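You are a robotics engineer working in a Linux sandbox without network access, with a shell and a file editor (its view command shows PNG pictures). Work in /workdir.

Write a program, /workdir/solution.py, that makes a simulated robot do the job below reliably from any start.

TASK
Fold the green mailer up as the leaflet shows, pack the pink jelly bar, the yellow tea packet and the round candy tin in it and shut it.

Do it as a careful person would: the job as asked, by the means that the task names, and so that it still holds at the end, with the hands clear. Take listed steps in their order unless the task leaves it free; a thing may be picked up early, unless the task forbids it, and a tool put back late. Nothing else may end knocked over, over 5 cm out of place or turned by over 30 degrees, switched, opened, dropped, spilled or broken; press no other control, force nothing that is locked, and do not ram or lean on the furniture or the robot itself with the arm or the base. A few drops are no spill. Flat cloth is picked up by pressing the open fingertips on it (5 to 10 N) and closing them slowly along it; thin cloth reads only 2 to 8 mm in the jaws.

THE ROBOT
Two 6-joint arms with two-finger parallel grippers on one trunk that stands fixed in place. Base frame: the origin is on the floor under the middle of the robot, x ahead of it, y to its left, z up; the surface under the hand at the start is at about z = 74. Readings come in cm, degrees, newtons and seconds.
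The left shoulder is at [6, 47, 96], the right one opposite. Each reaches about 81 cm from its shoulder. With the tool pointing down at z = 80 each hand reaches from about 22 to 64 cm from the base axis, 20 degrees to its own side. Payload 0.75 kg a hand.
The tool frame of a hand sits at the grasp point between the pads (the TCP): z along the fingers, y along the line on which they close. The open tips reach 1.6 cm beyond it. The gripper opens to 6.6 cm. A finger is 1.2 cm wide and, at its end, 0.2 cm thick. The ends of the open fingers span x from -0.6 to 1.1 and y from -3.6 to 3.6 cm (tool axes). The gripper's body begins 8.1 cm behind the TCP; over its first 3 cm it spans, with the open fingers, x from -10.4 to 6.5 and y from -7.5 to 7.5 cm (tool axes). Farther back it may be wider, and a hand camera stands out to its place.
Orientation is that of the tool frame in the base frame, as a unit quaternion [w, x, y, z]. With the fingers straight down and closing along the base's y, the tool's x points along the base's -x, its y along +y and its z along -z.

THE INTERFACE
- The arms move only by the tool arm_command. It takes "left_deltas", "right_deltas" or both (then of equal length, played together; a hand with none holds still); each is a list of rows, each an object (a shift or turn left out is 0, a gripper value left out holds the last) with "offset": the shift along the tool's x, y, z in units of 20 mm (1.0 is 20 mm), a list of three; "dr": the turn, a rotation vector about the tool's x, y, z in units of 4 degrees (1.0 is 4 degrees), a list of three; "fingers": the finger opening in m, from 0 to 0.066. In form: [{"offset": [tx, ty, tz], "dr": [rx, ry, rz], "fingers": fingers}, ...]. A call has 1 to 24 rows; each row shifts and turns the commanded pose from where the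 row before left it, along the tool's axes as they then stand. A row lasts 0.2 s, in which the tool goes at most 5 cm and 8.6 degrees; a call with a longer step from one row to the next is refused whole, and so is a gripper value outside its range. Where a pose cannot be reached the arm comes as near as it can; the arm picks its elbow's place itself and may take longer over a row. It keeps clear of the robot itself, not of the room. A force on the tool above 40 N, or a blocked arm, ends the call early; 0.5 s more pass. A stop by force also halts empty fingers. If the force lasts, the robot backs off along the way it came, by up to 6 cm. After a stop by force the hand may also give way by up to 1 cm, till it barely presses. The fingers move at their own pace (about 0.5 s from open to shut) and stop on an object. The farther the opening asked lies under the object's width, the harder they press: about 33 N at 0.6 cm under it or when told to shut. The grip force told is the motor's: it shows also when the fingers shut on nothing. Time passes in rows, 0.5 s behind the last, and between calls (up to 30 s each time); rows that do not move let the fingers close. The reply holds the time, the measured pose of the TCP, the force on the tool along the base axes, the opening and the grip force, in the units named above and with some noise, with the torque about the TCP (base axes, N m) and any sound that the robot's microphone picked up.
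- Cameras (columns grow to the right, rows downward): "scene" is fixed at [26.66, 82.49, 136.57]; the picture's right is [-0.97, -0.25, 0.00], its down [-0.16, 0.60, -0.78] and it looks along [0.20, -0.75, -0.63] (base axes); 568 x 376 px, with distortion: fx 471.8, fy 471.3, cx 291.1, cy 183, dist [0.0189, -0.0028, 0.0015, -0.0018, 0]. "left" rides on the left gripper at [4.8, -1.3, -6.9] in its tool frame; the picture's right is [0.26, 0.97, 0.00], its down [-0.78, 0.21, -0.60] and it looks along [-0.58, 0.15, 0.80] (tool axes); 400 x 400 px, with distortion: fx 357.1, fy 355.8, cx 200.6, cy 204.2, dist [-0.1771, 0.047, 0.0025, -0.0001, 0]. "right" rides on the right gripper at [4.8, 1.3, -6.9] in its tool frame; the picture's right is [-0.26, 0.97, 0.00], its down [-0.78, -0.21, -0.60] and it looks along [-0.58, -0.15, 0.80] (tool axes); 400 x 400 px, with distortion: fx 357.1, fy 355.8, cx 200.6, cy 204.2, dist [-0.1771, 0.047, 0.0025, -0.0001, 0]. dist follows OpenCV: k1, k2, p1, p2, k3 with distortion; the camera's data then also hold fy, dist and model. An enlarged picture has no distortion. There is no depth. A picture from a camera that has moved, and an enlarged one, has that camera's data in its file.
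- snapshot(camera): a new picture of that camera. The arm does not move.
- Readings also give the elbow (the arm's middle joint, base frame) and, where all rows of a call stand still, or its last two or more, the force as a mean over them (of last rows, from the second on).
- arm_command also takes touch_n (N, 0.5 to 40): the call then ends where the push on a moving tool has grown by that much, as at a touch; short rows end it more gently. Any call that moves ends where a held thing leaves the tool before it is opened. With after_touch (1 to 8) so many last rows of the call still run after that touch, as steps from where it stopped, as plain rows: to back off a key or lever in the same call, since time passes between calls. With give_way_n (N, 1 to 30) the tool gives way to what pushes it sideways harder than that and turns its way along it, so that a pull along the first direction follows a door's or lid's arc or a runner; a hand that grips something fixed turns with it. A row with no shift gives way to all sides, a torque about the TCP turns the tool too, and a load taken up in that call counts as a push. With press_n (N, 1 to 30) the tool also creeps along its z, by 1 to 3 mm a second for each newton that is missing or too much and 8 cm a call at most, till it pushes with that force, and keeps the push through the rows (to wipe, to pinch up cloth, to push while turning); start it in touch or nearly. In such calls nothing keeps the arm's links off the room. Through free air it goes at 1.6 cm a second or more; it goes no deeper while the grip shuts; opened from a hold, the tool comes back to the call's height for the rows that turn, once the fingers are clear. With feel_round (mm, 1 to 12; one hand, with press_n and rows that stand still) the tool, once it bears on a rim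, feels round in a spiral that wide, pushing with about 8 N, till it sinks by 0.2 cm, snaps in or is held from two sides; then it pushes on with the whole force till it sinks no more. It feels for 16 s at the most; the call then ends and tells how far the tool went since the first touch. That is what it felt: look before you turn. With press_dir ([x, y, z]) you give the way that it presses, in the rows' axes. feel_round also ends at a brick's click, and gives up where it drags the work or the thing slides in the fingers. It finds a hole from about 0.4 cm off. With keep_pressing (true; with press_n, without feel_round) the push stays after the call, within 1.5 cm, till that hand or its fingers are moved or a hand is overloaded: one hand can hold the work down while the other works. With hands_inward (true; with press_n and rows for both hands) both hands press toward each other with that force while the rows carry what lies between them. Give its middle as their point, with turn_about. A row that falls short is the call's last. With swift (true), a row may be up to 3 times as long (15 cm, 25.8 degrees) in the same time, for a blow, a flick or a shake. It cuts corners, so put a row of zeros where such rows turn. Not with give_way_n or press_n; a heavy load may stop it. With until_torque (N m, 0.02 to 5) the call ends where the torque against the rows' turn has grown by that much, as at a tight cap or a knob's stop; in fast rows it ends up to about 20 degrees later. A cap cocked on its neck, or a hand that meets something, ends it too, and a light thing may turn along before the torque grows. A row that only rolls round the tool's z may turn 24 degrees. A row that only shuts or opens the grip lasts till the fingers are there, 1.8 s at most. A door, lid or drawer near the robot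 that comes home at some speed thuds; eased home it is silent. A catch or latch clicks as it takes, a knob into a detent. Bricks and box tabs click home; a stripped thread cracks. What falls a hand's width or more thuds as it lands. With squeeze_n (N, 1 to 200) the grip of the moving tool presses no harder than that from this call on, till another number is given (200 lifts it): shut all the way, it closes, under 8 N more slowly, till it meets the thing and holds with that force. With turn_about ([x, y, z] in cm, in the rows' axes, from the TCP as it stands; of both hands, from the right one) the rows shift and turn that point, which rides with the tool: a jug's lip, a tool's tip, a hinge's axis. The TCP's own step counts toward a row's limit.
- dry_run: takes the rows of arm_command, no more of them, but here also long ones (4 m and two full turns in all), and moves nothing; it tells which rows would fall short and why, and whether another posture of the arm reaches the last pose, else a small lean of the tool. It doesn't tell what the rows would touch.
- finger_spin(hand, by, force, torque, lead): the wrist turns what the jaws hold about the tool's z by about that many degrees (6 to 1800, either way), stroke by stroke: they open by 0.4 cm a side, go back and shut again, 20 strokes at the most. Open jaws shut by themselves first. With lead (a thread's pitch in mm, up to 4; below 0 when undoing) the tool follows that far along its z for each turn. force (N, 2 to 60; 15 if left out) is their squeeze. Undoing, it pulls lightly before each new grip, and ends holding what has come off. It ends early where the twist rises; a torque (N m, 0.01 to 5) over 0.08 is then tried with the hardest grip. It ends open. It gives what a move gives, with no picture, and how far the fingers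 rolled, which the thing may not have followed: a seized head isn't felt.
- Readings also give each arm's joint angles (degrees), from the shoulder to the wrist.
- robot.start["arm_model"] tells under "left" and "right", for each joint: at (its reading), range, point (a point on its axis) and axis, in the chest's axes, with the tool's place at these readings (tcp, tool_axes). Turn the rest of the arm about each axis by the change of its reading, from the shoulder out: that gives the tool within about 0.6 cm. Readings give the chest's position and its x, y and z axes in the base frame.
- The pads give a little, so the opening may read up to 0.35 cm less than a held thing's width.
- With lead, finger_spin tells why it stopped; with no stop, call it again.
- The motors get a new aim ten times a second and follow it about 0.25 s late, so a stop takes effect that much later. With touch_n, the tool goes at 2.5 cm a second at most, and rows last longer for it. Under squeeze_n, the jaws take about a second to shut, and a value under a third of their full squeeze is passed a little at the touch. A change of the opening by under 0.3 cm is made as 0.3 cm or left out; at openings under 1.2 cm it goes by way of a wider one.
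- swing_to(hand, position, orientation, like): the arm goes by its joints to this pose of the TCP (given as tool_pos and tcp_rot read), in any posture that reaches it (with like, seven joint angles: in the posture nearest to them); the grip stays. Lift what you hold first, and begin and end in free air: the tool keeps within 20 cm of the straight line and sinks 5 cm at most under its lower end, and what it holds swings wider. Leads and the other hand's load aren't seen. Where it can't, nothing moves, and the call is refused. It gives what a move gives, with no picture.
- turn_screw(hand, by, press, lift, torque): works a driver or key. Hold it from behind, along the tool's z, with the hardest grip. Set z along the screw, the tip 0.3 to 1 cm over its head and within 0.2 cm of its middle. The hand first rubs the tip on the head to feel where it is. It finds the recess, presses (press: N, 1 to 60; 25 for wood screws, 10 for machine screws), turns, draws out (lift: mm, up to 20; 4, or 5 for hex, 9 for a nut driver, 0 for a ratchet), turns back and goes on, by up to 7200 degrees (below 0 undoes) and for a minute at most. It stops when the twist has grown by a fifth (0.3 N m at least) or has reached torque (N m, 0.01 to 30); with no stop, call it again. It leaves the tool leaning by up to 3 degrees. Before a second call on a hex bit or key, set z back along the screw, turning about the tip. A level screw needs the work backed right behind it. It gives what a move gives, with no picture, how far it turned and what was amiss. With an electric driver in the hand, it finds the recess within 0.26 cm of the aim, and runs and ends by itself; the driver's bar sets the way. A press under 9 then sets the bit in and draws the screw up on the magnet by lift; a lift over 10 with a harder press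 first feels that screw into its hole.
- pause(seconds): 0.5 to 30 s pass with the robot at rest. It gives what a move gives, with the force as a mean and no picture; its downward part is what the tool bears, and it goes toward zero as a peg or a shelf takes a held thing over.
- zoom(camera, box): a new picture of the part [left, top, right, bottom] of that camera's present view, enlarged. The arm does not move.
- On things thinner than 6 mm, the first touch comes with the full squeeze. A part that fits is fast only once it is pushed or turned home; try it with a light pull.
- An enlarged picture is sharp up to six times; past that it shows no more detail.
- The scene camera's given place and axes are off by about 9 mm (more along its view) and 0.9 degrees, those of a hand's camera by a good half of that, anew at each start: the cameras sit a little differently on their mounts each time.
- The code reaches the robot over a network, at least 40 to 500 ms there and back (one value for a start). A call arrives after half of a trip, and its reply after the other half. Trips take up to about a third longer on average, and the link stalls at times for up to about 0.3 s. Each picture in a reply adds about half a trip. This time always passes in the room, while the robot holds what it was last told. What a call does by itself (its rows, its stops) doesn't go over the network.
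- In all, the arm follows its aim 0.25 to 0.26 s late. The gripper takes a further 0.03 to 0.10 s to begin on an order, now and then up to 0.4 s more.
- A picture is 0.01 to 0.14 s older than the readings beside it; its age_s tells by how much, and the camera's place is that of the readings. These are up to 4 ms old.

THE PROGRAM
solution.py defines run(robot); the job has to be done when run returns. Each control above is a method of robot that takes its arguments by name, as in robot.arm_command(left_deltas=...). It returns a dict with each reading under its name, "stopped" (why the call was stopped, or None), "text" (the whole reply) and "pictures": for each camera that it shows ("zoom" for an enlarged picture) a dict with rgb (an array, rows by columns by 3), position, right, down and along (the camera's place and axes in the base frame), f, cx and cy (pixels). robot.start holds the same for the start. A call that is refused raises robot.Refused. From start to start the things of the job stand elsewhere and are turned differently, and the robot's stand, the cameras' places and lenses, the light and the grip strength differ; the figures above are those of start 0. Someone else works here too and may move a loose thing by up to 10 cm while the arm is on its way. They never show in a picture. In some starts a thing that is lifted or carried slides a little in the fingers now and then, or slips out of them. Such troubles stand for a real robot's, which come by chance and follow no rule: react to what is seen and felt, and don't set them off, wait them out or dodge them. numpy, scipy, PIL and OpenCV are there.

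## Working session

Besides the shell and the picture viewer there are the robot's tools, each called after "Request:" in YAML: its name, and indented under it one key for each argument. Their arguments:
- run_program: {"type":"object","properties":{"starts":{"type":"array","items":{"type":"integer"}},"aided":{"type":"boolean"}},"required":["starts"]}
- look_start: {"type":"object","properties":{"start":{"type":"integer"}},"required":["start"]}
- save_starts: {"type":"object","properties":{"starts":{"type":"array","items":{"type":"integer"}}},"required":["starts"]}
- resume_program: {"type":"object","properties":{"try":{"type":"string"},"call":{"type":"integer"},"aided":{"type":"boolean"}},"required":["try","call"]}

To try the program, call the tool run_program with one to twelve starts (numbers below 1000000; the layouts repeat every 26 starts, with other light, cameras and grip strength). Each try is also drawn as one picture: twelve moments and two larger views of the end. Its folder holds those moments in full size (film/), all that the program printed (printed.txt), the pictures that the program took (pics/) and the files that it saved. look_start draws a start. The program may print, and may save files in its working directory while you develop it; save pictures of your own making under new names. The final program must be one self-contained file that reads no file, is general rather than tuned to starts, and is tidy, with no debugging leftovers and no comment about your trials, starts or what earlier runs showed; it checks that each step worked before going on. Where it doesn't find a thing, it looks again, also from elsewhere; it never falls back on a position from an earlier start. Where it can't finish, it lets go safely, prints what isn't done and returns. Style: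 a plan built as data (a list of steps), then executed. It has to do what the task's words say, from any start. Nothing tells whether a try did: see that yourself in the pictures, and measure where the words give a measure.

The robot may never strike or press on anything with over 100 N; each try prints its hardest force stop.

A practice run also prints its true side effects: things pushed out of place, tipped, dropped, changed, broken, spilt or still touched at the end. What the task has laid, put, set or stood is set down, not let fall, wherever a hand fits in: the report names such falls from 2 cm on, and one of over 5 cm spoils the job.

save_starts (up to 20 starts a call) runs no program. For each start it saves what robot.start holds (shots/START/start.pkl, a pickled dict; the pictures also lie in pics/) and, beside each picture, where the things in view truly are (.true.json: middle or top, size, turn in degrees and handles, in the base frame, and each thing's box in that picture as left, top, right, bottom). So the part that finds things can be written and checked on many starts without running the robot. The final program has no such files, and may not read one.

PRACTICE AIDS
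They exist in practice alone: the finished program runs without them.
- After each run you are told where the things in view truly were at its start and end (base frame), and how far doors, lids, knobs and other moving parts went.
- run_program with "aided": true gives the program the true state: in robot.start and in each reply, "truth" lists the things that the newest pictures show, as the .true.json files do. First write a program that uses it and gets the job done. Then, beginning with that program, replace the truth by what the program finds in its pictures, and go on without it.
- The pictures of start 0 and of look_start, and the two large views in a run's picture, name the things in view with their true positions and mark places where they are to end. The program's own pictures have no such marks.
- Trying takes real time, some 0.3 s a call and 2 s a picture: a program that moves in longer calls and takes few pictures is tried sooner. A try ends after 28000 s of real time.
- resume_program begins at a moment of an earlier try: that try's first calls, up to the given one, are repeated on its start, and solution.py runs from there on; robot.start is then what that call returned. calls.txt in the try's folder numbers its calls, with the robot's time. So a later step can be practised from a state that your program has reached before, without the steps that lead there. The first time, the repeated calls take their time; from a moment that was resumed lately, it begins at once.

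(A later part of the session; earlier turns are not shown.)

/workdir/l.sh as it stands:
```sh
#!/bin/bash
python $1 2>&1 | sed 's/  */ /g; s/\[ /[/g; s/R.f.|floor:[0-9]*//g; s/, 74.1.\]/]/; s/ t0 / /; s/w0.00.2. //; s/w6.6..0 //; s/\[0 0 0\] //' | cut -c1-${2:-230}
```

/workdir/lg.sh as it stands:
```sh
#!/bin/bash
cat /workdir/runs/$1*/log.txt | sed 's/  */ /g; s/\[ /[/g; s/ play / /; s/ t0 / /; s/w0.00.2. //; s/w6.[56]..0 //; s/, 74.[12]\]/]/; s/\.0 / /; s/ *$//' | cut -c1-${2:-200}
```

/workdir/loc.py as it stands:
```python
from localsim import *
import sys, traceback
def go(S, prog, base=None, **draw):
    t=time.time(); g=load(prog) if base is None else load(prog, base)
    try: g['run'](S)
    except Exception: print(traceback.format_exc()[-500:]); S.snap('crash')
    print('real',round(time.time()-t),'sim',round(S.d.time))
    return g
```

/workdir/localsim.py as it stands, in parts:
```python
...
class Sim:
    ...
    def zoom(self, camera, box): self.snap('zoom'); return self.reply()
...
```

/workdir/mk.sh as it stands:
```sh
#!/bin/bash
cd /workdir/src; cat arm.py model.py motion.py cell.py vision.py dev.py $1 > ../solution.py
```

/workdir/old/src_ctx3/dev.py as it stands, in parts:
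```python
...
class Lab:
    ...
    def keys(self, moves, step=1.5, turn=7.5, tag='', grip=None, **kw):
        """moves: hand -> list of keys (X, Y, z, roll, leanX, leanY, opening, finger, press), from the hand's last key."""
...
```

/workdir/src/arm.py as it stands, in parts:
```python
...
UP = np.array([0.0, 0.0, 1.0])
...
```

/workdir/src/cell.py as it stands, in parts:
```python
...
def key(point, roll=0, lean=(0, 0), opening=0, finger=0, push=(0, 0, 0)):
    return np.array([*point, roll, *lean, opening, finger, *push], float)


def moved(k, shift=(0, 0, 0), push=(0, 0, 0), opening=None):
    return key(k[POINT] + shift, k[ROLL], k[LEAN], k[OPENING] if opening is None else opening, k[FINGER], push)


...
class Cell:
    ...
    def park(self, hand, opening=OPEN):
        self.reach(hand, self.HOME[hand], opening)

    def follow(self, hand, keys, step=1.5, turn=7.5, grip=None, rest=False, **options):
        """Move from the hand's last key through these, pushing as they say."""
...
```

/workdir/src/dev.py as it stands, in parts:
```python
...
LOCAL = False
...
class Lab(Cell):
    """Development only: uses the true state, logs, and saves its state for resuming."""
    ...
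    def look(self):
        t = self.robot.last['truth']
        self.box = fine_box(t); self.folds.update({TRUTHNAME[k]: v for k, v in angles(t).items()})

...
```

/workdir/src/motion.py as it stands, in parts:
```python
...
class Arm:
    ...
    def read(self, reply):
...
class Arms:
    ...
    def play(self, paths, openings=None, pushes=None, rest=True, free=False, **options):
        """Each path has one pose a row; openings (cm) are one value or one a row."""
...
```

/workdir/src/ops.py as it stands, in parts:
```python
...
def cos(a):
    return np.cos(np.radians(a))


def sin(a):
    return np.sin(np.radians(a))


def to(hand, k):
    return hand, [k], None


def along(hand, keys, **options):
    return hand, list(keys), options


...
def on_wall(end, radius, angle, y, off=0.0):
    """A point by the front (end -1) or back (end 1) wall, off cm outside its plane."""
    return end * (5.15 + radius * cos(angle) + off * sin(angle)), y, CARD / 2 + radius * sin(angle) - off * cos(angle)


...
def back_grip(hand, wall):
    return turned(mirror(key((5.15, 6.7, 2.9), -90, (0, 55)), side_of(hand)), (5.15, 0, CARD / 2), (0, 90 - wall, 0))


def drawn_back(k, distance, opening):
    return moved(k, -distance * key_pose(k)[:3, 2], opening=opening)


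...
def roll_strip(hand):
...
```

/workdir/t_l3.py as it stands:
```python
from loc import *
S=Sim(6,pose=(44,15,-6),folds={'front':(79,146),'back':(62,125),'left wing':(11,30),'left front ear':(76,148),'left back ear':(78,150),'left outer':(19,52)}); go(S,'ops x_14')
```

```bash
cd /workdir
cat > src/x_14.py <<'E'
def run(robot):
    c = Lab(robot, 6, ('037_start6', 98)); c.look()
    if LOCAL:
        c.park('left'); B = back_grip('right', 64)
        c.play([to('right', drawn_back(B, 8, 4.5)), along('right', [moved(B, opening=4.5), moved(B, opening=2), B, B, B], rest=True)])
    c.play([along('right', [back_grip('right', 82)])]); c.look()
    c.play(roll_strip('left')[:3])
    def astride(y, z, outer_z, outer_y=8.3):
        lean = np.degrees(np.arctan2(z - outer_z, outer_y - y))
        return key((-0.6, y, z), -172 + 0.5 * lean, (-4, lean), np.hypot(z - outer_z, outer_y - y), 1)
    for k in [(5.8, 6.1, 4.9), (6.3, 5.6, 4.6), (6.6, 5.1, 4.3), (6.9, 4.6, 4.1), (7.2, 4.1, 3.8), (7.4, 3.6, 3.5), (7.5, 3.0, 3.0), (7.5, 2.3, 2.3)]:
        c.follow('left', [astride(*k)], step=0.6)
    c.follow('left', [astride(6.2, 2.3, 2.3, 9.8), astride(6.2, 8, 8, 9.8)], step=2)
    if not LOCAL: c.zoom()
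E
sed -i 's/pose=(44,15,-6)/pose=(41.4,9,-10)/' t_l3.py; ./l.sh t_l3.py 200; ./mk.sh "ops.py x_14.py"
```

```text
3 9.3 park l [-24.86 39.27 20.22] [41.4, 9.0] -100.0 bw=61 fw=79 lbe=81 lfe=80 llw=10 low=22 
4 14.3 to r [8.36 -13.26 6.74] w4.50/0 [41.4, 9.0] -100.0 bw=61 fw=79 lbe=81 lfe=80 llw=10 low=22 
5 20.6 play r [6.36 -6.69 2.6 ] w0.40/2 [4 0 -2] [41.36, 9.03] -100.2 bw=62 fw=79 lbe=81 lfe=80 llw=10 low=22 R.f1|back:4 
6 22.0 play r [5.44 -6.69 2.88] w0.40/2 [4 0 -1] [41.24, 9.04] -100.1 bw=80 fw=79 lbe=81 lfe=80 llw=10 low=22 R.f1|back:4 
7 27.6 to l [-0.63 22.15 2.34] [41.28, 9.05] -100.2 bw=80 fw=79 lbe=81 lfe=80 llw=10 low=22 R.f1|back:4 
8 30.4 play l [-0.43 9.3 9.77] [0 1 0] [41.3, 9.04] -100.1 bw=80 fw=78 lbe=87 lfe=87 liw=7 llw=10 low=83 lwt=8 L.f0|linner L.f1|linner R.f1|back:4 
9 34.0 play l [-0.67 4.43 6.18] w4.28/2 [-1 3 4] [41.33, 9.01] -100.1 bw=80 fw=79 lbe=105 lfe=103 liw=11 llw=10 low=93 lwt=77 L.f0|linner:3 L.f1|linner:1 L.f1|louter:4 R.f1|back:4 lback ear|louter:2 l
10 35.5 run l [-0.69 6.02 6.16] w2.85/4 [-2 3 3] [41.43, 8.92] -100.1 bw=80 fw=78 lbe=100 lfe=98 liw=10 llw=10 low=92 lwt=81 L.f0|linner:4 L.f1|louter:5 R.f1|back:4 lback ear|louter:2 lfront ear|loute
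11 36.7 run l [-0.67 6.32 6.05] w2.31/4 [-4 4 7] [41.51, 8.88] -100.2 bw=80 fw=78 lbe=111 lfe=107 liw=8 llw=10 low=94 lwt=86 L.f0|linner:8 L.f1|louter:7 R.f1|back:4 lback ear|louter:2 lfront ear|loute
12 37.7 run l [-0.62 6.45 5.92] w2.01/7 [-5 4 11] [41.58, 8.83] -100.3 bw=80 fw=78 lbe=114 lfe=110 liw=8 llw=10 low=94 lwt=92 L.f0|linner:12 L.f1|louter:10 R.f1|back:4 lback ear|linner:2 lback ear|lou
13 38.7 run l [-0.55 6.52 5.87] w1.73/13 [-7 5 18] [41.64, 8.8] -100.3 bw=80 fw=78 lbe=114 lfe=110 liw=9 llw=10 low=94 lwt=93 L.f0|linner:23 L.f1|louter:19 R.f1|back:4 lback ear|linner:8 lback ear|lou
14 39.7 run l [-0.51 6.61 5.85] w1.52/20 [-9 5 22] [41.66, 8.78] -100.3 bw=80 fw=78 lbe=114 lfe=110 liw=8 llw=10 low=94 lwt=93 L.f0|linner:33 L.f1|louter:25 R.f1|back:4 lback ear|linner:12 lback ear|l
15 41.0 run l [-0.43 6.7 5.84] w1.27/19 [-10 4 27] [41.7, 8.76] -100.3 bw=80 fw=78 lbe=114 lfe=110 liw=9 llw=10 low=94 lwt=93 L.f0|linner:39 L.f1|louter:25 R.f1|back:4 lback ear|linner:14 lback ear|lo
16 42.2 run l [-0.36 6.74 5.81] w1.20/21 [-11 5 33] [41.72, 8.75] -100.4 bw=80 fw=78 lbe=112 lfe=108 liw=17 llw=10 low=94 lwt=93 L.f0|linner:49 L.f1|louter:23 R.f1|back:4 lback ear|linner:27 lback ear
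17 43.4 run l [-0.26 6.79 5.78] w1.19/20 [-14 7 42] [41.74, 8.74] -100.4 bw=80 fw=78 lbe=108 lfe=105 liw=23 llw=10 low=94 lwt=94 L.f0|linner:46 L.f1|louter:24 R.f1|back:4 lback ear|linner:28 lback ear
18 45.2 run l [-0.69 5.95 8.05] w3.60/0 [41.44, 9.04] -100.5 bw=80 fw=79 lbe=81 lfe=80 liw=28 llw=10 low=62 lwt=67 L.f0|linner:42 L.f1|louter:24 L.f1|ltop R.f1|back:4 lback ear|linner:25 lback ear|lou
real 9 sim 45
```

```bash
cd /workdir && python3 - <<'E'
s=open('src/x_14.py').read()
s=s.replace("c.play(roll_strip('left')[:3])","m = roll_strip('left')[:3]; m[2][1].pop(); c.play(m)")
s=s.replace("outer_y=8.3","outer_y=8.6")
s=s.replace("[(5.8, 6.1, 4.9), (6.3, 5.6, 4.6), (6.6, 5.1, 4.3), (6.9, 4.6, 4.1), (7.2, 4.1, 3.8), (7.4, 3.6, 3.5), (7.5, 3.0, 3.0), (7.5, 2.3, 2.3)]","[(4.8, 6.4, 5.0), (5.4, 5.9, 4.8), (5.5, 5.4, 4.6), (5.7, 4.9, 4.3), (6.0, 4.4, 4.1), (6.4, 4.0, 3.8), (6.9, 3.6, 3.5), (7.4, 3.0, 3.0), (7.7, 2.3, 2.3)]")
open('src/x_14.py','w').write(s)
E
./l.sh t_l3.py 200; ./mk.sh "ops.py x_14.py"
```

```text
3 9.3 park l [-24.86 39.27 20.22] [41.4, 9.0] -100.0 bw=61 fw=79 lbe=81 lfe=80 llw=10 low=22 
4 14.3 to r [8.36 -13.26 6.74] w4.50/0 [41.4, 9.0] -100.0 bw=61 fw=79 lbe=81 lfe=80 llw=10 low=22 
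5 20.6 play r [6.36 -6.69 2.6 ] w0.40/2 [4 0 -2] [41.36, 9.03] -100.2 bw=62 fw=79 lbe=81 lfe=80 llw=10 low=22 R.f1|back:4 
6 22.0 play r [5.44 -6.69 2.88] w0.40/2 [4 0 -1] [41.24, 9.04] -100.1 bw=80 fw=79 lbe=81 lfe=80 llw=10 low=22 R.f1|back:4 
7 27.6 to l [-0.63 22.15 2.34] [41.28, 9.05] -100.2 bw=80 fw=79 lbe=81 lfe=80 llw=10 low=22 R.f1|back:4 
8 30.4 play l [-0.43 9.3 9.77] [0 1 0] [41.3, 9.04] -100.1 bw=80 fw=78 lbe=87 lfe=87 liw=7 llw=10 low=83 lwt=8 L.f0|linner L.f1|linner R.f1|back:4 
9 33.6 play l [-0.6 4.24 6.53] w6.26/0 [-1 0 1] [41.32, 9.02] -100.2 bw=80 fw=79 lbe=88 lfe=87 liw=13 llw=10 low=83 lwt=80 L.f0|linner:2 L.f1|linner:1 R.f1|back:4 lback ear|louter lfront ear|louter 
10 34.9 run l [-0.65 4.96 6.5 ] w4.08/2 [-1 2 3] [41.34, 9.01] -100.2 bw=80 fw=79 lbe=92 lfe=92 liw=10 llw=10 low=91 lwt=74 L.f0|linner:4 L.f1|louter:3 R.f1|back:4 lback ear|louter lfront ear|louter 
11 36.1 run l [-0.61 5.48 6.08] w3.40/1 [-2 2 3] [41.4, 8.97] -100.2 bw=80 fw=79 lbe=94 lfe=93 liw=11 llw=10 low=91 lwt=81 L.f0|linner:3 L.f1|louter:3 R.f1|back:4 lback ear|louter:1 lfront ear|louter:
12 37.1 run l [-0.5 5.56 5.66] w3.21/0 [-1 1 3] [41.42, 8.96] -100.2 bw=80 fw=79 lbe=92 lfe=91 liw=12 llw=10 low=91 lwt=91 L.f0|linner:3 L.f1|louter:3 R.f1|back:4 lback ear|louter:2 lfront ear|louter:
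13 38.1 run l [-0.46 5.69 5.26] w2.98/1 [-1 1 4] [41.43, 8.95] -100.2 bw=80 fw=79 lbe=93 lfe=93 liw=14 llw=10 low=91 lwt=98 L.f0|linner:3 L.f1|louter:3 R.f1|back:4 lback ear|louter lfront ear|louter l
14 39.1 run l [-0.45 5.93 4.84] w2.65/2 [-1 1 5] [41.43, 8.94] -100.2 bw=80 fw=79 lbe=90 lfe=91 liw=25 llw=10 low=90 lwt=101 L.f0|linner:5 L.f1|louter:7 R.f1|back:4 lback ear|louter lfront ear|louter:
15 40.2 run l [-0.44 6.27 4.51] w2.26/3 [-1 1 5] [41.45, 8.92] -100.1 bw=80 fw=79 lbe=90 lfe=90 liw=39 llw=10 low=90 lwt=102 L.f0|linner:5 L.f1|louter:8 R.f1|back:4 lfront ear|louter:2 lfront ear|ltop
16 41.4 run l [-0.42 6.74 4.08] w1.76/3 [-1 0 5] [41.46, 8.91] -100.1 bw=80 fw=79 lbe=90 lfe=90 liw=58 llw=10 low=90 lwt=102 L.f0|linner:5 L.f1|louter:9 R.f1|back:4 lfront ear|louter:1 lfront ear|ltop
17 42.6 run l [-0.39 7.24 3.36] w1.26/3 [0 0 3] [41.46, 8.91] -100.1 bw=80 fw=80 lbe=89 lfe=89 liw=75 llw=10 low=90 lwt=101 L.f0|linner:4 L.f1|louter:7 R.f1|back:4 lfront ear|linner lfront ear|louter:
18 43.8 run l [-0.36 7.42 3.05] w1.05/8 [-2 1 8] [41.46, 8.91] -100.1 bw=80 fw=80 lbe=89 lfe=89 liw=78 llw=10 low=90 lwt=102 L.f0|linner:8 L.f1|louter:9 R.f1|back:4 lback ear|linner:2 lfront ear|linne
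19 45.6 run l [-0.58 6.18 8.02] w3.60/0 [41.45, 8.93] -100.2 bw=80 fw=80 lbe=89 lfe=89 liw=81 llw=10 low=90 lwt=98 L.f0|linner:8 L.f1|louter:8 R.f1|back:4 lback ear|linner:1 lfront ear|linner:2 lfront
real 8 sim 46
```

Request:
resume_program:
  try: "037_start6"
  call: 98
  aided: true

```text
start 6: the program ran to its end; ended at 268 s after 15 calls; force stops 0; side effects: gift back is still touched; gift right back ear is still touched; picture: runs/038_start6/film.png
truly, at the start (base frame, cm): green mailer middle [32.1, 3.1, 74.1], turned -98.0 degrees; pink jelly bar middle [38.9, -23.8, 75.8], turned -78.0 degrees; green mailer inside top [32.5, 3.0, 74.3], turned -98.0 degrees; yellow tea packet middle [46.3, -22.3, 75.8], turned -78.0 degrees; round candy tin middle [30.6, -25.5, 75.8], turned -78.0 degrees; preserves board middle [38.3, -24.0, 74.4], turned -78.0 degrees; green mailer back wall middle [40.1, 2.0, 74.1], turned to -0.0 degrees (shut 90.0, open 0.0); green mailer left back ear middle [41.3, 12.1, 74.1], turned to 0.0 degrees (shut 90.0, open 0.0); green mailer front wall middle [24.2, 4.2, 74.1], turned to -0.0 degrees (shut 90.0, open 0.0); green mailer left outer wall middle [33.6, 14.2, 74.1], turned to -0.0 degrees (shut 90.0, open 0.0); green mailer right inner wall middle [29.7, -14.4, 74.1], turned to -0.0 degrees (shut 90.0, open 0.0); green mailer right back ear middle [38.5, -8.1, 74.1], turned to 0.0 degrees (shut 90.0, open 0.0); green mailer right outer wall middle [30.6, -8.1, 74.1], turned to -0.0 degrees (shut 90.0, open 0.0); green mailer lid middle [47.9, 0.9, 74.1], turned to -0.0 degrees (shut 90.0, open 0.0); green mailer left wall top middle [34.1, 17.4, 74.1], turned to -0.0 degrees (shut 90.0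, open 0.0); green mailer left front ear middle [25.7, 14.3, 74.1], turned to -0.0 degrees (shut 90.0, open 0.0)
truly, at the end (base frame, cm): green mailer middle [42.2, 8.8, 74.2], turned -101.0 degrees; pink jelly bar middle [38.9, -23.8, 75.8], turned -78.0 degrees; green mailer inside top [42.6, 8.7, 74.3], turned -101.0 degrees; yellow tea packet middle [46.3, -22.3, 75.8], turned -78.0 degrees; round candy tin middle [30.6, -25.5, 75.8], turned -78.0 degrees; green mailer right back ear middle [45.6, -2.3, 76.9], turned to -0.1 degrees (shut 90.0, open 0.0); green mailer left inner wall middle [44.1, 18.1, 80.7], turned to 62.0 degrees (shut 90.0, open 0.0); green mailer left wall top middle [44.6, 20.5, 79.1], turned to 37.8 degrees (shut 90.0, open 0.0); green mailer left front ear middle [40.2, 17.9, 77.4], turned to 75.8 degrees (shut 90.0, open 0.0); green mailer right outer wall middle [40.0, -2.2, 74.2], turned to 0.4 degrees (shut 90.0, open 0.0); green mailer left lid wing middle [49.9, 16.7, 85.0], turned to 10.5 degrees (shut 90.0, open 0.0); green mailer left outer wall middle [44.2, 18.8, 76.5], turned to 51.0 degrees (shut 90.0, open 0.0); green mailer back wall middle [47.6, 7.7, 77.1], turned to 83.2 degrees (shut 90.0, open 0.0); green mailer left back ear middle [47.1, 16.3, 77.2], turned to 80.8 degrees (shut 90.0, open 0.0); green mailer right wall top middle [39.4, -5.4, 74.2], turned to -0.5 degrees (shut 90.0, open 0.0); green mailer lid middle [48.4, 7.5, 84.9], turned to 0.9 degrees (shut 90.0, open 0.0)
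truly, parts that move: green mailer back wall turns from 90 (shut) to 0 (open) degrees: -0 at the start, -0 to 84 on the way, 83.2 at the end; green mailer left back ear turns from 90 (shut) to 0 (open) degrees: 0 at the start, 0 to 92.7 on the way, 80.8 at the end; green mailer front wall turns from 90 (shut) to 0 (open) degrees: -0 at the start, -0 to 88.3 on the way, 75.3 at the end; green mailer left outer wall turns from 90 (shut) to 0 (open) degrees: -0 at the start, -0 to 90.7 on the way, 51 at the end; green mailer right inner wall turns from 90 (shut) to 0 (open) degrees: -0 at the start, -0 to 0.4 on the way, 0.4 at the end; green mailer right back ear turns from 90 (shut) to 0 (open) degrees: 0 at the start, -0.9 to 1.2 on the way, -0.1 at the end; green mailer right outer wall turns from 90 (shut) to 0 (open) degrees: -0 at the start, -0 to 1.1 on the way, 0.4 at the end; green mailer lid turns from 90 (shut) to 0 (open) degrees: -0 at the start, -0 to 1.8 on the way, 0.9 at the end
```

```bash
cd /workdir && ./lg.sh 038 220 ; grep -i -n 'click\|sound\|hear\|left the' runs/038*/text.txt; ls runs/038*/pics
```

```text
99 242 r [5.55 -6.59 2.74] w0.21/33 [11 12 -9] [41.8, 9.1] -100.0 bw=82 fw=79 lbe=78 llw=10 rfe=-6
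100 247.7 to l [-0.66 21.92 2.25] [-10 -2 2] [41.8, 9.0] -100 bw=83 fw=78 low=19 lwt=1 rfe=-6
101 250.4 l [-0.86 9.15 9.38] [0 1 -7] [41.9, 8.8] -100 bw=83 lbe=88 lfe=87 liw=6 llw=10 low=82 lwt=7 rbe=1
102 254.1 l [-0.53 4.1 6.48] w6.26/0 [3 -2 8] [41.8, 8.9] -100 bw=83 fw=74 lbe=89 lfe=94 liw=23 llw=10 low=89 lwt=66 rbe=1
103 255.2 run l [-0.56 4.72 6.43] w4.14/2 [1 0 9] [41.8, 8.9] -100 bw=83 fw=74 lbe=90 lfe=100 liw=17 llw=10 low=90 lwt=70 rbe=1
104 256.4 run l [-0.57 5.19 6.14] w3.44/3 [-14 7 9] [41.9, 8.8] -100 bw=83 fw=74 lbe=91 lfe=101 liw=21 llw=10 low=90 lwt=72 rbe=1
105 257.8 run l [-0.44 5.31 5.74] w3.21/2 [-14 8 8] [42.0, 8.8] -100 bw=83 fw=75 lbe=92 lfe=101 liw=35 llw=10 low=91 lwt=70 rbe=1
106 258.7 run l [-0.46 5.55 5.41] w2.94/1 [-13 8 8] [42.0, 8.8] -100 bw=83 fw=74 lbe=93 lfe=99 liw=51 llw=10 low=91 lwt=66 rbe=1
107 259.8 run l [-0.45 5.71 4.82] w2.77/1 [-9 6 7] [42.0, 8.8] -100 bw=83 fw=74 lbe=89 lfe=93 liw=71 llw=10 low=89 lwt=63
108 261.1 run l [-0.47 6.29 4.6 ] w2.04/4 [-2 0 -1] [42.1, 8.7] -100 bw=83 fw=74 lbe=89 lfe=92 liw=92 llw=10 low=90 lwt=58 rbe=1
109 262.4 run l [-0.24 6.58 4.54] w1.81/5 [-16 9 4] [42.3, 8.7] -101 bw=84 fw=75 lbe=89 lfe=89 liw=101 llw=10 low=89 lwt=55
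110 264.1 run l [-0.09 6.77 4.54] w1.45/17 [-16 10 11] [42.5, 8.5] -101 bw=84 fw=75 lbe=89 lfe=89 liw=110 llw=10 low=89 lwt=53
111 265.7 run l [0.01 6.84 4.5 ] w1.30/21 [-7 1 24] [42.6, 8.5] -101 bw=84 fw=75 lbe=89 lfe=89 liw=114 llw=10 low=90 lwt=53
112 267.4 run l [-0.34 5.91 8.61] w3.57/0 [-1 0 -8] [42.2, 8.8] -101 bw=83 lbe=81 lfe=76 liw=62 llw=10 low=51 lwt=38
190:--- 108 arm_command {'left_deltas': 1} stopped in row 1 (left hand): the held thing left the tool; the commanded pose is now the measured one 
211:stopped in row 1 (left hand): the held thing left the tool; the commanded pose is now the measured one
151_zoom.json
151_zoom.png
```

```bash
cd /workdir
cat src/x_10.py src/x_11.py; ./lg.sh 028 170 | tail -22
```

```text
def front_key(angle, out=0.0, push=0, down=0, y=-6.3, drift=0.3):
    radial = np.array([-cos(angle), 0, sin(angle)])
    k = set_on(key((-5.15 + drift * min(angle / 30, 1), y, 0), 90, (-3, -28), OPEN, 1), 0)
    return moved(k, (5.9 + out) * radial, -radial * push - UP * down)


def crease_front():
    def at(radius, angle, back, opening):
        return key(on_wall(-1, radius, angle, -5), 90, (back, -36), opening, 1)

    return [to('right', at(7, 12, -3, OPEN)),
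            along('right', [at(5.4, 14, -3, OPEN), at(4.6, 32, -8, OPEN), at(4.2, 55, -10, OPEN), at(4.2, 90, -8, 5)], step=1.2),
            *[along('right', [at(4.4, a, -6, 3.5) for a in angles_], step=1.2) for angles_ in ((104, 119, 134, 149), (157, 164), (168, 173))],
            along('right', [at(4.7, 130, -6, 3.5), at(5.2, 95, -6, 3.5), at(8, 80, -6, 3.5)], step=2)]


def run(robot):
    c = Lab(robot, 6)
    c.leaflet_x = 59
    at = front_key
    H = key((3, -4.5, 0), 0, (12, 32))
    M = holding('left', H, 17, [along('right', [at(a, 0.8) for a in (0, 30, 65)])] + crease_front())
    for _ in range(4):
        if np.abs((c.place() - (33.0, 20, 17)) / (0.7, 1.5, 4)).max() < 1: break
        c.slide((33.0, 20, 17)); c.look()
    say(c.place(), {k: round(float(v[0]), 1) for k, v in c.room(M, c.place()[None], True).items() if v[0] < 3})
    c.travel('right', moved(at(0, 0.8), 1.3 * UP))
    c.play(M[:2]); c.look()
    for F, D, top in ((5, 3, 15), (7, 3, 15), (7, 1, 15), (7, 5, 15), (7, 3, 65)):
        if LOCAL and top < 20: continue
        c.look()
        say('trial', F, D)
        c.play([to('right', moved(at(0, 0.8), 1.3 * UP)),
                along('right', [at(0, 0.8, 0, D), at(0, 0, 2, D), at(0, 0, F, D), at(0, 0, F, D)], step=0.5),
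                along('right', [at(a, 0, F) for a in range(0, 16, 5)])])
        if top > 15:
            c.play([along('right', [at(a, 0, F) for a in range(20, 36, 5)]), along('right', [at(a, 0, F) for a in range(40, top + 1, 5)])])
        c.play([along('right', [at(top, 1.2), at(max(top - 25, 15), 2)])])
        if c.folds['front'] > 18: break
    else: return
    c.play(M[-1:])
    c.look()
    c.play(holding('left', key((3.7, 3, 0), 0, (15, 32)), 15, crease_front()))
    c.zoom()
def run(robot):
    c = Lab(robot, 6, ('029_start6', 52))
    G = front_grip('right')
    M = holding('right', HOLD_BACK, 15, raise_back()) + holding('right', HOLD_STRIP, 16, crease_back())
    if LOCAL:
        c.best(M[:6]); c.best(M[6:]); c.park('left')
        c.play(pinch('right', G) + under_lid(G) + let_go('right', G)); c.look()
    c.play(M); c.zoom()
trial 7 5
23 50.8 to r [-11.87 -6.48 1.43] [-11 -12 3] [34.5, 19.5] -75
24 52.9 r [-10.85 -6.36 0.42] [-18 -10 3] [34.6, 19.7] -75 fw=1
25 54.4 r [-10.81 -6.22 0.78] [-7 3 -8] [34.7, 19.7] -76 fw=5
26 55.8 r [-12.6 -6.34 1.7 ] [15 16 -8] [34.7, 19.7] -76
trial 7 3
27 58.2 to r [-11.96 -6.38 1.11] [2 4 0] [34.7, 19.7] -76
28 60.4 r [-10.87 -6.3 0.56] [-19 -12 2] [34.8, 19.8] -76 fw=2
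29 61.9 r [-10.75 -6.14 1.08] [-11 0 -8] [34.9, 19.9] -77 fw=7
30 63.3 r [-10.63 -6.31 1.83] w6.59/1 [-22 -13 0] [34.9, 19.8] -76 fw=14
31 65.3 r [-8.63 -6.15 4.59] [-22 -14 7] [34.9, 19.9] -76 fw=52
32 67 r [-10.91 -6.4 4.8 ] [16 18 -6] [34.9, 19.8] -76.0 fw=23
33 68.9 l [3. -4.3 2.33] [8 -8 -10] [35.0, 19.8] -76 fw=23
34 71.4 to l [3.63 3.21 2.4 ] [-1 0 -6] [35.0, 19.8] -76 fw=23
35 73.9 l [3.77 3.12 0.4 ] [2 -4 20] [35.0, 19.8] -76 fw=23
36 76.2 to r [-11.75 -4.87 1.63] [-2 -2 2] [35.0, 19.9] -76 fw=23
37 78.7 r [-6.22 -4.65 4.01] w5.10/2 [-20 -16 5] [35.2, 19.8, 74.3] -75 t2 bw=2 fw=72
38 80.2 r [-2.28 -4.49 2.9 ] w3.61/4 [-26 -22 11] [35.4, 19.8] -74 fw=137 lfe=-4 rfe=-3
39 81.3 r [-1.91 -3.91 2.81] w3.61/4 [-25 -19 14] [35.4, 19.9] -74 fw=142 lfe=-14 rfe=-14
40 82.4 r [-1.65 -3.87 2.62] w3.65/5 [-26 -22 17] [35.5, 19.9] -74 fw=146 lfe=-25 rfe=-25
41 84.3 r [-6.58 -5.14 7.34] w3.51/0 [18 18 -7] [35.5, 19.9] -74 fw=79 lfe=-10 rfe=-10
42 86.2 l [3.67 3.13 2.55] [9 -7 -10] [35.5, 19.9] -73 fw=79 lfe=-10 rfe=-10
```

```bash
cd /workdir && cat > src/x_15.py <<'E'
def run(robot):
    c = Lab(robot, 6, ('028_start6', 37)); c.look()
    def at(radius, angle, force=0):
        return key(on_wall(-1, radius, angle, -5), 90, (-6, -36), 3.5, 1, force * np.array([sin(angle), 0, cos(angle)]))
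    c.follow('right', [at(4.7, 95), at(4.9, 115, 2), at(4.9, 135, 4)], step=1.0)
    for a, f in ((148, 8), (158, 11), (166, 14), (172, 17), (176, 20)):
        c.follow('right', [at(4.9, a, f)] * 2, step=1.0)
    c.follow('right', [at(5.0, 150), at(5.0, 130), at(5.4, 105), at(8, 90)], step=2)
    c.follow('left', [moved(c.keys['left']), moved(c.keys['left'], 2.2 * UP)], step=1.0)
    c.zoom()
E
./mk.sh "ops.py x_15.py"
```

```text
(no output)
```

Request:
resume_program:
  try: "028_start6"
  call: 37
  aided: true

```text
start 6: the program crashed; ended at 83 s after 3 calls; force stops 0; side effects: gift is still touched; gift front is still touched; picture: runs/039_start6/film.png
truly, at the start (base frame, cm): green mailer middle [32.1, 3.1, 74.1], turned -98.0 degrees; pink jelly bar middle [38.9, -23.8, 75.8], turned -78.0 degrees; green mailer inside top [32.5, 3.0, 74.3], turned -98.0 degrees; yellow tea packet middle [46.3, -22.3, 75.8], turned -78.0 degrees; round candy tin middle [30.6, -25.5, 75.8], turned -78.0 degrees; preserves board middle [38.3, -24.0, 74.4], turned -78.0 degrees; green mailer back wall middle [40.1, 2.0, 74.1], turned to -0.0 degrees (shut 90.0, open 0.0); green mailer left back ear middle [41.3, 12.1, 74.1], turned to 0.0 degrees (shut 90.0, open 0.0); green mailer front wall middle [24.2, 4.2, 74.1], turned to -0.0 degrees (shut 90.0, open 0.0); green mailer left outer wall middle [33.6, 14.2, 74.1], turned to -0.0 degrees (shut 90.0, open 0.0); green mailer right inner wall middle [29.7, -14.4, 74.1], turned to -0.0 degrees (shut 90.0, open 0.0); green mailer right back ear middle [38.5, -8.1, 74.1], turned to 0.0 degrees (shut 90.0, open 0.0); green mailer right outer wall middle [30.6, -8.1, 74.1], turned to -0.0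 degrees (shut 90.0, open 0.0); green mailer lid middle [47.9, 0.9, 74.1], turned to -0.0 degrees (shut 90.0, open 0.0); green mailer left wall top middle [34.1, 17.4, 74.1], turned to -0.0 degrees (shut 90.0, open 0.0); green mailer left front ear middle [25.7, 14.3, 74.1], turned to -0.0 degrees (shut 90.0, open 0.0)
truly, at the end (base frame, cm): green mailer middle [35.9, 19.8, 74.1], turned -70.0 degrees; green mailer inside top [36.3, 19.9, 74.3], turned -70.0 degrees; yellow tea packet middle [46.3, -22.3, 75.8], turned -78.0 degrees; green mailer right front ear middle [36.2, 9.2, 76.4], turned to -21.6 degrees (shut 90.0, open 0.0); green mailer back wall middle [43.5, 22.5, 74.2], turned to 0.2 degrees (shut 90.0, open 0.0); green mailer front wall middle [33.3, 18.9, 75.8], turned to 145.0 degrees (shut 90.0, open 0.0); green mailer right outer wall middle [39.7, 9.2, 74.2], turned to 0.2 degrees (shut 90.0, open 0.0); green mailer left back ear middle [39.9, 32.1, 74.2], turned to 0.5 degrees (shut 90.0, open 0.0); green mailer left outer wall middle [32.1, 30.4, 74.2], turned to 0.3 degrees (shut 90.0, open 0.0); green mailer right wall top middle [40.8, 6.2, 74.2], turned to 0.4 degrees (shut 90.0, open 0.0); green mailer left front ear middle [29.4, 28.2, 76.4], turned to -21.6 degrees (shut 90.0, open 0.0); green mailer right back ear middle [46.8, 12.8, 74.2], turned to 0.4 degrees (shut 90.0, open 0.0); green mailer left wall top middle [31.1, 33.4, 74.2], turned to -0.1 degrees (shut 90.0, open 0.0); green mailer lid middle [51.0, 25.2, 74.2], turned to -0.1 degrees (shut 90.0, open 0.0); green mailer left lid wing middle [47.8, 34.0, 74.2], turned to 0.2 degrees (shut 90.0, open 0.0); green mailer right inner wall middle [41.9, 3.2, 74.2], turned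 to -0.0 degrees (shut 90.0, open 0.0)
truly, parts that move: green mailer back wall turns from 90 (shut) to 0 (open) degrees: -0 at the start, -0 to 1.7 on the way, 0.2 at the end; green mailer left back ear turns from 90 (shut) to 0 (open) degrees: 0 at the start, 0 to 0.5 on the way, 0.5 at the end; green mailer front wall turns from 90 (shut) to 0 (open) degrees: -0 at the start, -0 to 145 on the way, 145 at the end; green mailer left outer wall turns from 90 (shut) to 0 (open) degrees: -0 at the start, -0 to 0.9 on the way, 0.3 at the end; green mailer right inner wall turns from 90 (shut) to 0 (open) degrees: -0 at the start, -0 to -0 on the way, -0 at the end; green mailer right back ear turns from 90 (shut) to 0 (open) degrees: 0 at the start, 0 to 0.4 on the way, 0.4 at the end; green mailer right outer wall turns from 90 (shut) to 0 (open) degrees: -0 at the start, -0 to 0.4 on the way, 0.2 at the end; green mailer lid turns from 90 (shut) to 0 (open) degrees: -0 at the start, -0.2 to -0 on the way, -0.1 at the end
Traceback (most recent call last):
  File "solution.py", line 1120, in run
    c.follow('right', [at(4.9, a, f)] * 2, step=1.0)
    ~~~~~~~~^^^^^^^^^^^^^^^^^^^^^^^^^^^^^^^^^^^^^^^^
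  File "solution.py", line 949, in follow
    try: super().follow(hand, keys, *a, **kw)
         ~~~~~~~~~~~~~~^^^^^^^^^^^^^^^^^^^^^^
  File "solution.py", line 593, in follow
    self.arms.play({hand: [self.box @ key_pose(k) for k in rows]},
    ~~~~~~~~~~~~~~^^^^^^^^^^^^^^^^^^^^^^^^^^^^^^^^^^^^^^^^^^^^^^^^
  File "solution.py", line 425, in play
    raise Stopped(reply["stopped"] or "a hand fell short")
<run_path>.Stopped: a hand fell short
```

```bash
cd /workdir && ./lg.sh 039 220 ; grep -i -n 'click\|sound\|hear\|left the' runs/039*/text.txt; ls runs/039*/pics
```

```text
38 80.4 run r [-2.2 -4.76 3.14] w3.57/2 [-24 -16 6] [35.8, 19.8] -71 fw=132
39 81.7 run r [-1.55 -4.78 2.73] w3.63/4 [-23 -13 14] [35.9, 19.8] -70 fw=142 lfe=-13 rfe=-13
40 82.6 STOP a hand fell short r [-1.46 -4.8 2.56] w3.63/4 [-15 -5 19] [35.9, 19.8] -70 fw=145 lfe=-20 rfe=-20
68.2, 0.0, 35.8, 27.3, 50.5, -64.6]
right_elbow: [22.2, -21.71, 101.59]
right hand out of reach, approached as far as the arm can: row 1 (row 1: joint 2 at its end (1 is at the shoulder); short by 0.5 cm and 0 degrees)
right joints allow a turn about the tool's z of: [240.0, -110.0]
chest position: [-0.05, -0.03, 96.0]
chest axes: [[1.0, 0.0, 0.0005], [0.0, 1.0, 0.0003], [-0.0005, -0.0003, 1.0]]ls: cannot access 'runs/039*/pics': No such file or directory
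```

```bash
cd /workdir && cat > src/x_15.py <<'E'
def run(robot):
    c = Lab(robot, 6, ('039_start6', 39)); c.look()
    def at(radius, angle, force=0):
        return key(on_wall(-1, radius, angle, 4.5, 0.15), 0, (-5, 32), 0, 0, force * np.array([sin(angle), 0, cos(angle)]))
    c.follow('left', [moved(c.keys['left']), moved(c.keys['left'], 5 * UP), moved(at(5.1, 140), 1.5 * UP), at(5.1, 140)], step=1.5)
    for a, f in ((148, 8), (155, 11), (162, 14), (168, 17), (174, 19), (178, 21)):
        c.follow('left', [at(5.1, a, f)] * 2, step=1.0)
    c.follow('left', [at(5.1, 150), moved(at(5.1, 140), (-3, 1, 5))], step=2)
    def at(radius, angle):
        return key(on_wall(-1, radius, angle, -5), 90, (-6, -36), 3.5, 1)
    c.follow('right', [at(5.0, 130), at(5.4, 105), at(8, 90)], step=2)
    c.zoom()
E
./mk.sh "ops.py x_15.py"
```

```text
(no output)
```

Request:
resume_program:
  try: "039_start6"
  call: 39
  aided: true

```text
start 6: the program ran to its end; ended at 97 s after 10 calls; force stops 0; side effects: none; picture: runs/040_start6/film.png
truly, at the start (base frame, cm): green mailer middle [32.1, 3.1, 74.1], turned -98.0 degrees; pink jelly bar middle [38.9, -23.8, 75.8], turned -78.0 degrees; green mailer inside top [32.5, 3.0, 74.3], turned -98.0 degrees; yellow tea packet middle [46.3, -22.3, 75.8], turned -78.0 degrees; round candy tin middle [30.6, -25.5, 75.8], turned -78.0 degrees; preserves board middle [38.3, -24.0, 74.4], turned -78.0 degrees; green mailer back wall middle [40.1, 2.0, 74.1], turned to -0.0 degrees (shut 90.0, open 0.0); green mailer left back ear middle [41.3, 12.1, 74.1], turned to 0.0 degrees (shut 90.0, open 0.0); green mailer front wall middle [24.2, 4.2, 74.1], turned to -0.0 degrees (shut 90.0, open 0.0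); green mailer left outer wall middle [33.6, 14.2, 74.1], turned to -0.0 degrees (shut 90.0, open 0.0); green mailer right inner wall middle [29.7, -14.4, 74.1], turned to -0.0 degrees (shut 90.0, open 0.0); green mailer right back ear middle [38.5, -8.1, 74.1], turned to 0.0 degrees (shut 90.0, open 0.0); green mailer right outer wall middle [30.6, -8.1, 74.1], turned to -0.0 degrees (shut 90.0, open 0.0); green mailer lid middle [47.9, 0.9, 74.1], turned to -0.0 degrees (shut 90.0, open 0.0); green mailer left wall top middle [34.1, 17.4, 74.1], turned to -0.0 degrees (shut 90.0, open 0.0); green mailer left front ear middle [25.7, 14.3, 74.1], turned to -0.0 degrees (shut 90.0, open 0.0)
truly, at the end (base frame, cm): green mailer middle [38.2, 20.8, 74.2], turned -66.0 degrees; green mailer inside top [38.6, 20.9, 74.3], turned -66.0 degrees; yellow tea packet middle [46.3, -22.3, 75.8], turned -78.0 degrees; round candy tin middle [30.6, -25.5, 75.8], turned -78.0 degrees; green mailer right front ear middle [36.5, 9.2, 77.0], turned to -32.8 degrees (shut 90.0, open 0.0); green mailer front wall middle [33.6, 18.7, 77.0], turned to 92.0 degrees (shut 90.0, open 0.0); green mailer left front ear middle [28.4, 27.2, 77.0], turned to -32.6 degrees (shut 90.0, open 0.0); green mailer right outer wall middle [42.8, 10.5, 74.2], turned to 0.1 degrees (shut 90.0, open 0.0); green mailer left outer wall middle [33.6, 31.0, 74.2], turned to 0.1 degrees (shut 90.0, open 0.0); green mailer right wall top middle [44.1, 7.6, 74.2], turned to 0.2 degrees (shut 90.0, open 0.0); green mailer left wall top middle [32.2, 34.0, 74.2], turned to -0.1 degrees (shut 90.0, open 0.0); green mailer right inner wall middle [45.4, 4.7, 74.2], turned to -0.0 degrees (shut 90.0, open 0.0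); green mailer left inner wall middle [30.9, 36.8, 74.2], turned to -0.0 degrees (shut 90.0, open 0.0); green mailer right back ear middle [49.6, 14.7, 74.2], turned to 0.4 degrees (shut 90.0, open 0.0); green mailer back wall middle [45.5, 24.1, 74.2], turned to 0.0 degrees (shut 90.0, open 0.0); green mailer left back ear middle [41.2, 33.3, 74.2], turned to 0.6 degrees (shut 90.0, open 0.0)
truly, parts that move: green mailer back wall turns from 90 (shut) to 0 (open) degrees: -0 at the start, -0 to 1.7 on the way, 0 at the end; green mailer left back ear turns from 90 (shut) to 0 (open) degrees: 0 at the start, 0 to 0.6 on the way, 0.6 at the end; green mailer front wall turns from 90 (shut) to 0 (open) degrees: -0 at the start, -0 to 159.6 on the way, 92 at the end; green mailer left outer wall turns from 90 (shut) to 0 (open) degrees: -0 at the start, -0 to 0.6 on the way, 0.1 at the end; green mailer right inner wall turns from 90 (shut) to 0 (open) degrees: -0 at the start, -0 to -0 on the way, -0 at the end; green mailer right back ear turns from 90 (shut) to 0 (open) degrees: 0 at the start, 0 to 0.4 on the way, 0.4 at the end; green mailer right outer wall turns from 90 (shut) to 0 (open) degrees: -0 at the start, -0 to 0.6 on the way, 0.1 at the end; green mailer lid turns from 90 (shut) to 0 (open) degrees: -0 at the start, -0.1 to 0.2 on the way, 0 at the end
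```

```bash
cd /workdir && ./lg.sh 040 220 ; grep -i -n 'click\|sound\|hear\|left the' runs/040*/text.txt; ls runs/040*/pics
```

```text
40 85 run l [-1.36 4.32 3.69] [1 -2 4] [36.8, 19.5] -69.0 fw=143 lfe=-15 rfe=-15
41 86.3 run l [-0.47 4.47 3.13] [-10 5 11] [37.3, 19.6] -70 fw=146 lfe=-19 rfe=-19
42 87.5 run l [-0.27 4.57 2.84] [-16 7 23] [37.3, 19.6] -70 fw=149 lfe=-26 rfe=-26
43 88.5 run l [0.02 4.29 2.54] [-19 8 30] [37.3, 19.6] -70 fw=154 lfe=-37 rfe=-37
44 89.6 run l [0.2 4.4 1.96] [-17 5 30] [37.3, 19.6] -70 fw=160 lfe=-58 rfe=-58
45 91.2 run l [0.33 3.9 2.12] w0.00/0 [-3 0 14] [37.5, 19.6] -70 fw=158 lfe=-62 rfe=-62
46 92.3 run l [0.31 3.88 2.12] w0.00/0 [-1 4 24] [37.5, 19.6] -70 fw=158 lfe=-65 rfe=-66
47 94.7 run l [-4.57 4.5 10.21] w0.00/0 [8 -9 -5] [37.5, 19.7] -70 fw=153 lfe=-51 rfe=-51
48 96.5 run r [-5.13 -4.59 9.06] w3.51/0 [23 18 -5] [38.2, 20.8] -66 fw=92 lfe=-33 rfe=-33
066_zoom.json
066_zoom.png
```

```bash
cd /workdir
sed -n '/^def run/,$p' runs/031_start6/solution.py; sed -n '/^def run/,$p' runs/030_start6/solution.py; ./lg.sh 031 170 | cut -c1-130; cat t_l2.py t_b.py
```

```text
def run(robot):
    c = Lab(robot, 6, ('030_start6', 47))
    G = front_grip('right')
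    if LOCAL: c.park('left'); c.play(pinch('right', G)); c.drag('right', (32.2, 17, 15))
    c.look()
    c.play(under_lid(G) + let_go('right', G) + holding('right', HOLD_BACK, 15, raise_back())); c.look()
    if c.folds['back'] < 30: return
    c.play(pinch('right', G)); c.drag('right', (35, 18, -10)); c.play(let_go('right', G)); c.look()
    c.play([to('left', lid_key(35, 4))] + holding('right', HOLD_STRIP, 16, crease_back())); c.look()
    if c.folds['back'] < 60: return
    G = front_grip('right', 5.5, 46, 83)
    c.park('left')
    c.play(pinch('right', G)); c.drag('right', (40, 18, 5)); c.look()
    c.play(fold_back_ear('left') + fold_front_ear('left') + let_go('right', G)); c.park('right'); c.look(); c.zoom()
    if min(c.folds['left back ear'], c.folds['left front ear']) < 60: return
    H = front_grip('left', 0, 0, 88)
    c.play(pinch('left', H)); c.drag('left', (42, 13, 0)); c.play(rock('left', H, 1)); c.drag('left', (43, 13, 28))
    c.play(let_go('left', H)); c.park('left'); c.look(); c.zoom()
    if c.folds['left outer'] < 15: return
    c.play(pinch('right', G)); c.look()
    c.play(roll_strip('left')); c.park('left'); c.play(let_go('right', G)); c.zoom()
def run(robot):
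    c = Lab(robot, 6, ('028_start6', 43))
    c.look(); c.park('left')
    G = front_grip('right')
    c.play(pinch('right', G)); c.drag('right', (32.2, 17, 15)); c.look()
    c.play(under_lid(G) + let_go('right', G) + holding('right', HOLD_BACK, 15, raise_back())); c.look()
    c.play(pinch('right', G)); c.drag('right', (35, 18, -10)); c.play(let_go('right', G)); c.look()
    c.play([to('left', lid_key(35, 4))] + holding('right', HOLD_STRIP, 16, crease_back())); c.look()
    G = front_grip('right', 5.5, 46, 83)
    c.park('left')
    c.play(pinch('right', G)); c.drag('right', (40, 18, 5)); c.look()
    c.play(fold_back_ear('left') + fold_front_ear('left') + let_go('right', G)); c.park('right'); c.look(); c.zoom()
    H = front_grip('left', 0, 0, 88)
    c.play(pinch('left', H)); c.drag('left', (42, 13, 0)); c.play(rock('left', H, 1)); c.drag('left', (43, 13, 28))
    c.play(let_go('left', H)); c.park('left'); c.look(); c.zoom()
    c.play(pinch('right', G)); c.look()
    c.play(roll_strip('left')); c.park('left'); c.play(let_go('right', G)); c.zoom()
48 103 to l [16.85 13.99 1.45] [-2 1 2] [32.6, 17.4] -75.0 fw=97 lfe=-10 rfe=-10
49 104.5 r [-4. -5.14 7.46] w0.19/33 [-19 -15 4] [33.2, 17.2, 78.3] -75 t12 bw=2 fw=95 lfe=-10 l=2 rfe=-10
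50 106.8 l [17.01 4.98 0.57] [-8 6 7] [33.6, 17.1, 78.6] -76 t9 bw=2 fw=98 lfe=-10 llw=4 l=2 rfe=-10
51 108.3 r [-4.33 -4.5 2.78] w0.19/33 [6 3 4] [33.5, 17.5, 75.0] -77 t9 bw=2 fw=106 lfe=-10 llw=3 l=1 rfe=-10
52 110.7 r [-5.35 -4.67 6.53] w4.47/0 [2 1 -8] [33.7, 17.5, 75.2] -78 t7 bw=2 fw=78 lfe=-10 llw=2 l=1 rfe=-10 row=2
53 115.6 to r [-1.15 -2.43 2.51] [0 1 1] [33.8, 17.5, 75.2] -78 t7 bw=2 fw=78 lfe=-10 llw=2 l=1 rfe=-10 row=2
54 118.1 r [-1.3 -2.68 0.57] [9 9 14] [33.8, 17.2, 74.3] -79 t2 bw=12 fw=78 lfe=-10 llw=13 l=2 rfe=-10 row=1
55 120.4 l [13.09 4.95 8.29] [11 -5 -13] [33.7, 17.2, 74.3] -78 t2 bw=47 fw=78 lfe=-10 llw=16 l=5 rfe=-10
56 122.5 l [5.84 4.82 11.45] [11 -3 -12] [33.6, 17.1] -78 bw=89 fw=78 lfe=-10 llw=11 l=6 rfe=-10
57 125.6 l [14.66 14.9 6.9 ] [9 -2 -11] [33.6, 17.1] -78 bw=38 fw=78 lfe=-10 llw=11 rfe=-10
58 127.5 r [-1.25 -2.61 1.9 ] [10 12 -10] [33.7, 17.2] -78 bw=38 fw=78 lfe=-10 llw=11 rfe=-10
59 132.6 to r [-5.22 -4.41 7.38] w4.54/0 [0 2 2] [33.7, 17.2] -78 bw=38 fw=78 lfe=-10 llw=11 rfe=-10
60 140.8 r [-4.8 -4.52 2.71] w0.25/5 [0 1 2] [33.9, 17.2, 74.3] -78 t2 bw=36 fw=95 lfe=-10 llw=11 rfe=-10
61 143.4 dragged r [-4.63 -4.62 2.67] w0.27/5 [-3 -15 2] [35.4, 17.8, 74.3] -100 t1 bw=36 fw=96 lfe=-10 llw=11 rfe=-10
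62 145.8 r [-5.37 -4.65 6.28] w4.54/0 [1 1 -7] [35.5, 17.8] -100 bw=36 fw=79 lfe=-10 llw=11 rfe=-10
63 149 to l [14.91 3.78 6.82] [-12 0 3] [35.9, 17.7, 76.1] -100.0 t22 bw=35 fw=79 lfe=-10 llw=10 rfe=-10
64 152.1 to r [0.54 -15.67 3.05] [1 2 2] [36.2, 17.2, 77.1] -98 t35 bw=34 fw=75 llw=10 rfe=-10
65 154.6 r [0.49 -15.87 1.22] [-1 1 18] [35.7, 17.2, 76.9] -96 t29 bw=34 fw=75 llw=10 rfe=-10 riw=6 row=-4 rwt=-6
66 158.3 l [-0.73 3.98 10.16] [5 0 -2] [35.7, 17.2, 76.9] -96 t29 bw=34 fw=75 lfe=-10 rfe=-10 riw=6 row=-4 rwt=-6
67 159.6 l [-3.64 4.8 8.06] [4 0 6] [35.7, 17.2, 76.8] -96 t29 bw=34 fw=75 lfe=-10 rfe=-10 riw=6 row=-4 rwt=-6
68 160.5 l [-4.34 4.95 7.06] [5 0 4] [35.7, 17.2, 76.8] -96 t29 bw=34 fw=70 lfe=-10 low=1 rfe=-10 riw=6 row=-4 rwt=-6
69 164.2 l [9.63 15.86 10.99] [-12 -4 4] [35.8, 17.2, 76.9] -96 t29 fw=79 lfe=-10 llw=10 rfe=-10 riw=8 row=-6 rwt=-6
70 166.2 r [0.62 -16.07 2.25] [5 12 -12] [36.2, 17.3, 77.1] -98 t35 fw=79 lfe=-10 llw=10 rfe=-10 rwt=-2
from loc import *
from t_b import things
S=Sim(6,pose=(38,19,5),folds={'front':(79,146),'back':(75,140)}); g=load('ops'); globals().update(g)
c=Lab(S,6)
for lay in (6,17):
  b=things(lay)['preserves board']; c.board=frame(rz(np.radians(b['yaw'])),(*b['centre'][:2],74))
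  c.folds={'front':80,'back':40}
  print('crease',end=' '); c.best(holding('right', HOLD_STRIP, 16, crease_back(38)),(-45,45),(0,30))
  for hand in HANDS:
    o=other(hand); c.folds={'front':80,'back':75}
    G=front_grip(o,5.5,46,83)
    c.folds.update({k+' ear':90 for k in ('left front','left back','right front','right back')}); c.folds.update({'left outer':26,'right outer':26})
    print(lay,hand,'strip',end=' '); c.best(pinch(o,G)+roll_strip(hand),(-45,45),(0,30))
import json, numpy as np
def things(s):
    T={}
    for c in ('left','right','scene'):
        for t in json.load(open(f'/workdir/shots/{s}/pics/000_{c}.true.json'))['things']: T[t['name']]=t
    return T
if __name__=='__main__':
  for s in range(26):
    T=things(s); b=T.get('preserves board') or T['pink jelly bar']; a=np.radians(b['yaw']); R=np.array([[np.cos(a),-np.sin(a)],[np.sin(a),np.cos(a)]])
    c=np.array([[x,y] for x in(-6,6) for y in (-12.5,12.5)])@R.T+b['centre'][:2]
    c=c[np.argsort(-c[:,1])[:2]]; c=c[np.argsort(c[:,0])]
    print(s,b['centre'][:2],b['yaw'],c.round().astype(int).tolist(),'mailer',[round(v) for v in T['green mailer']['centre'][:2]],round(T['green mailer']['yaw']+90))
```

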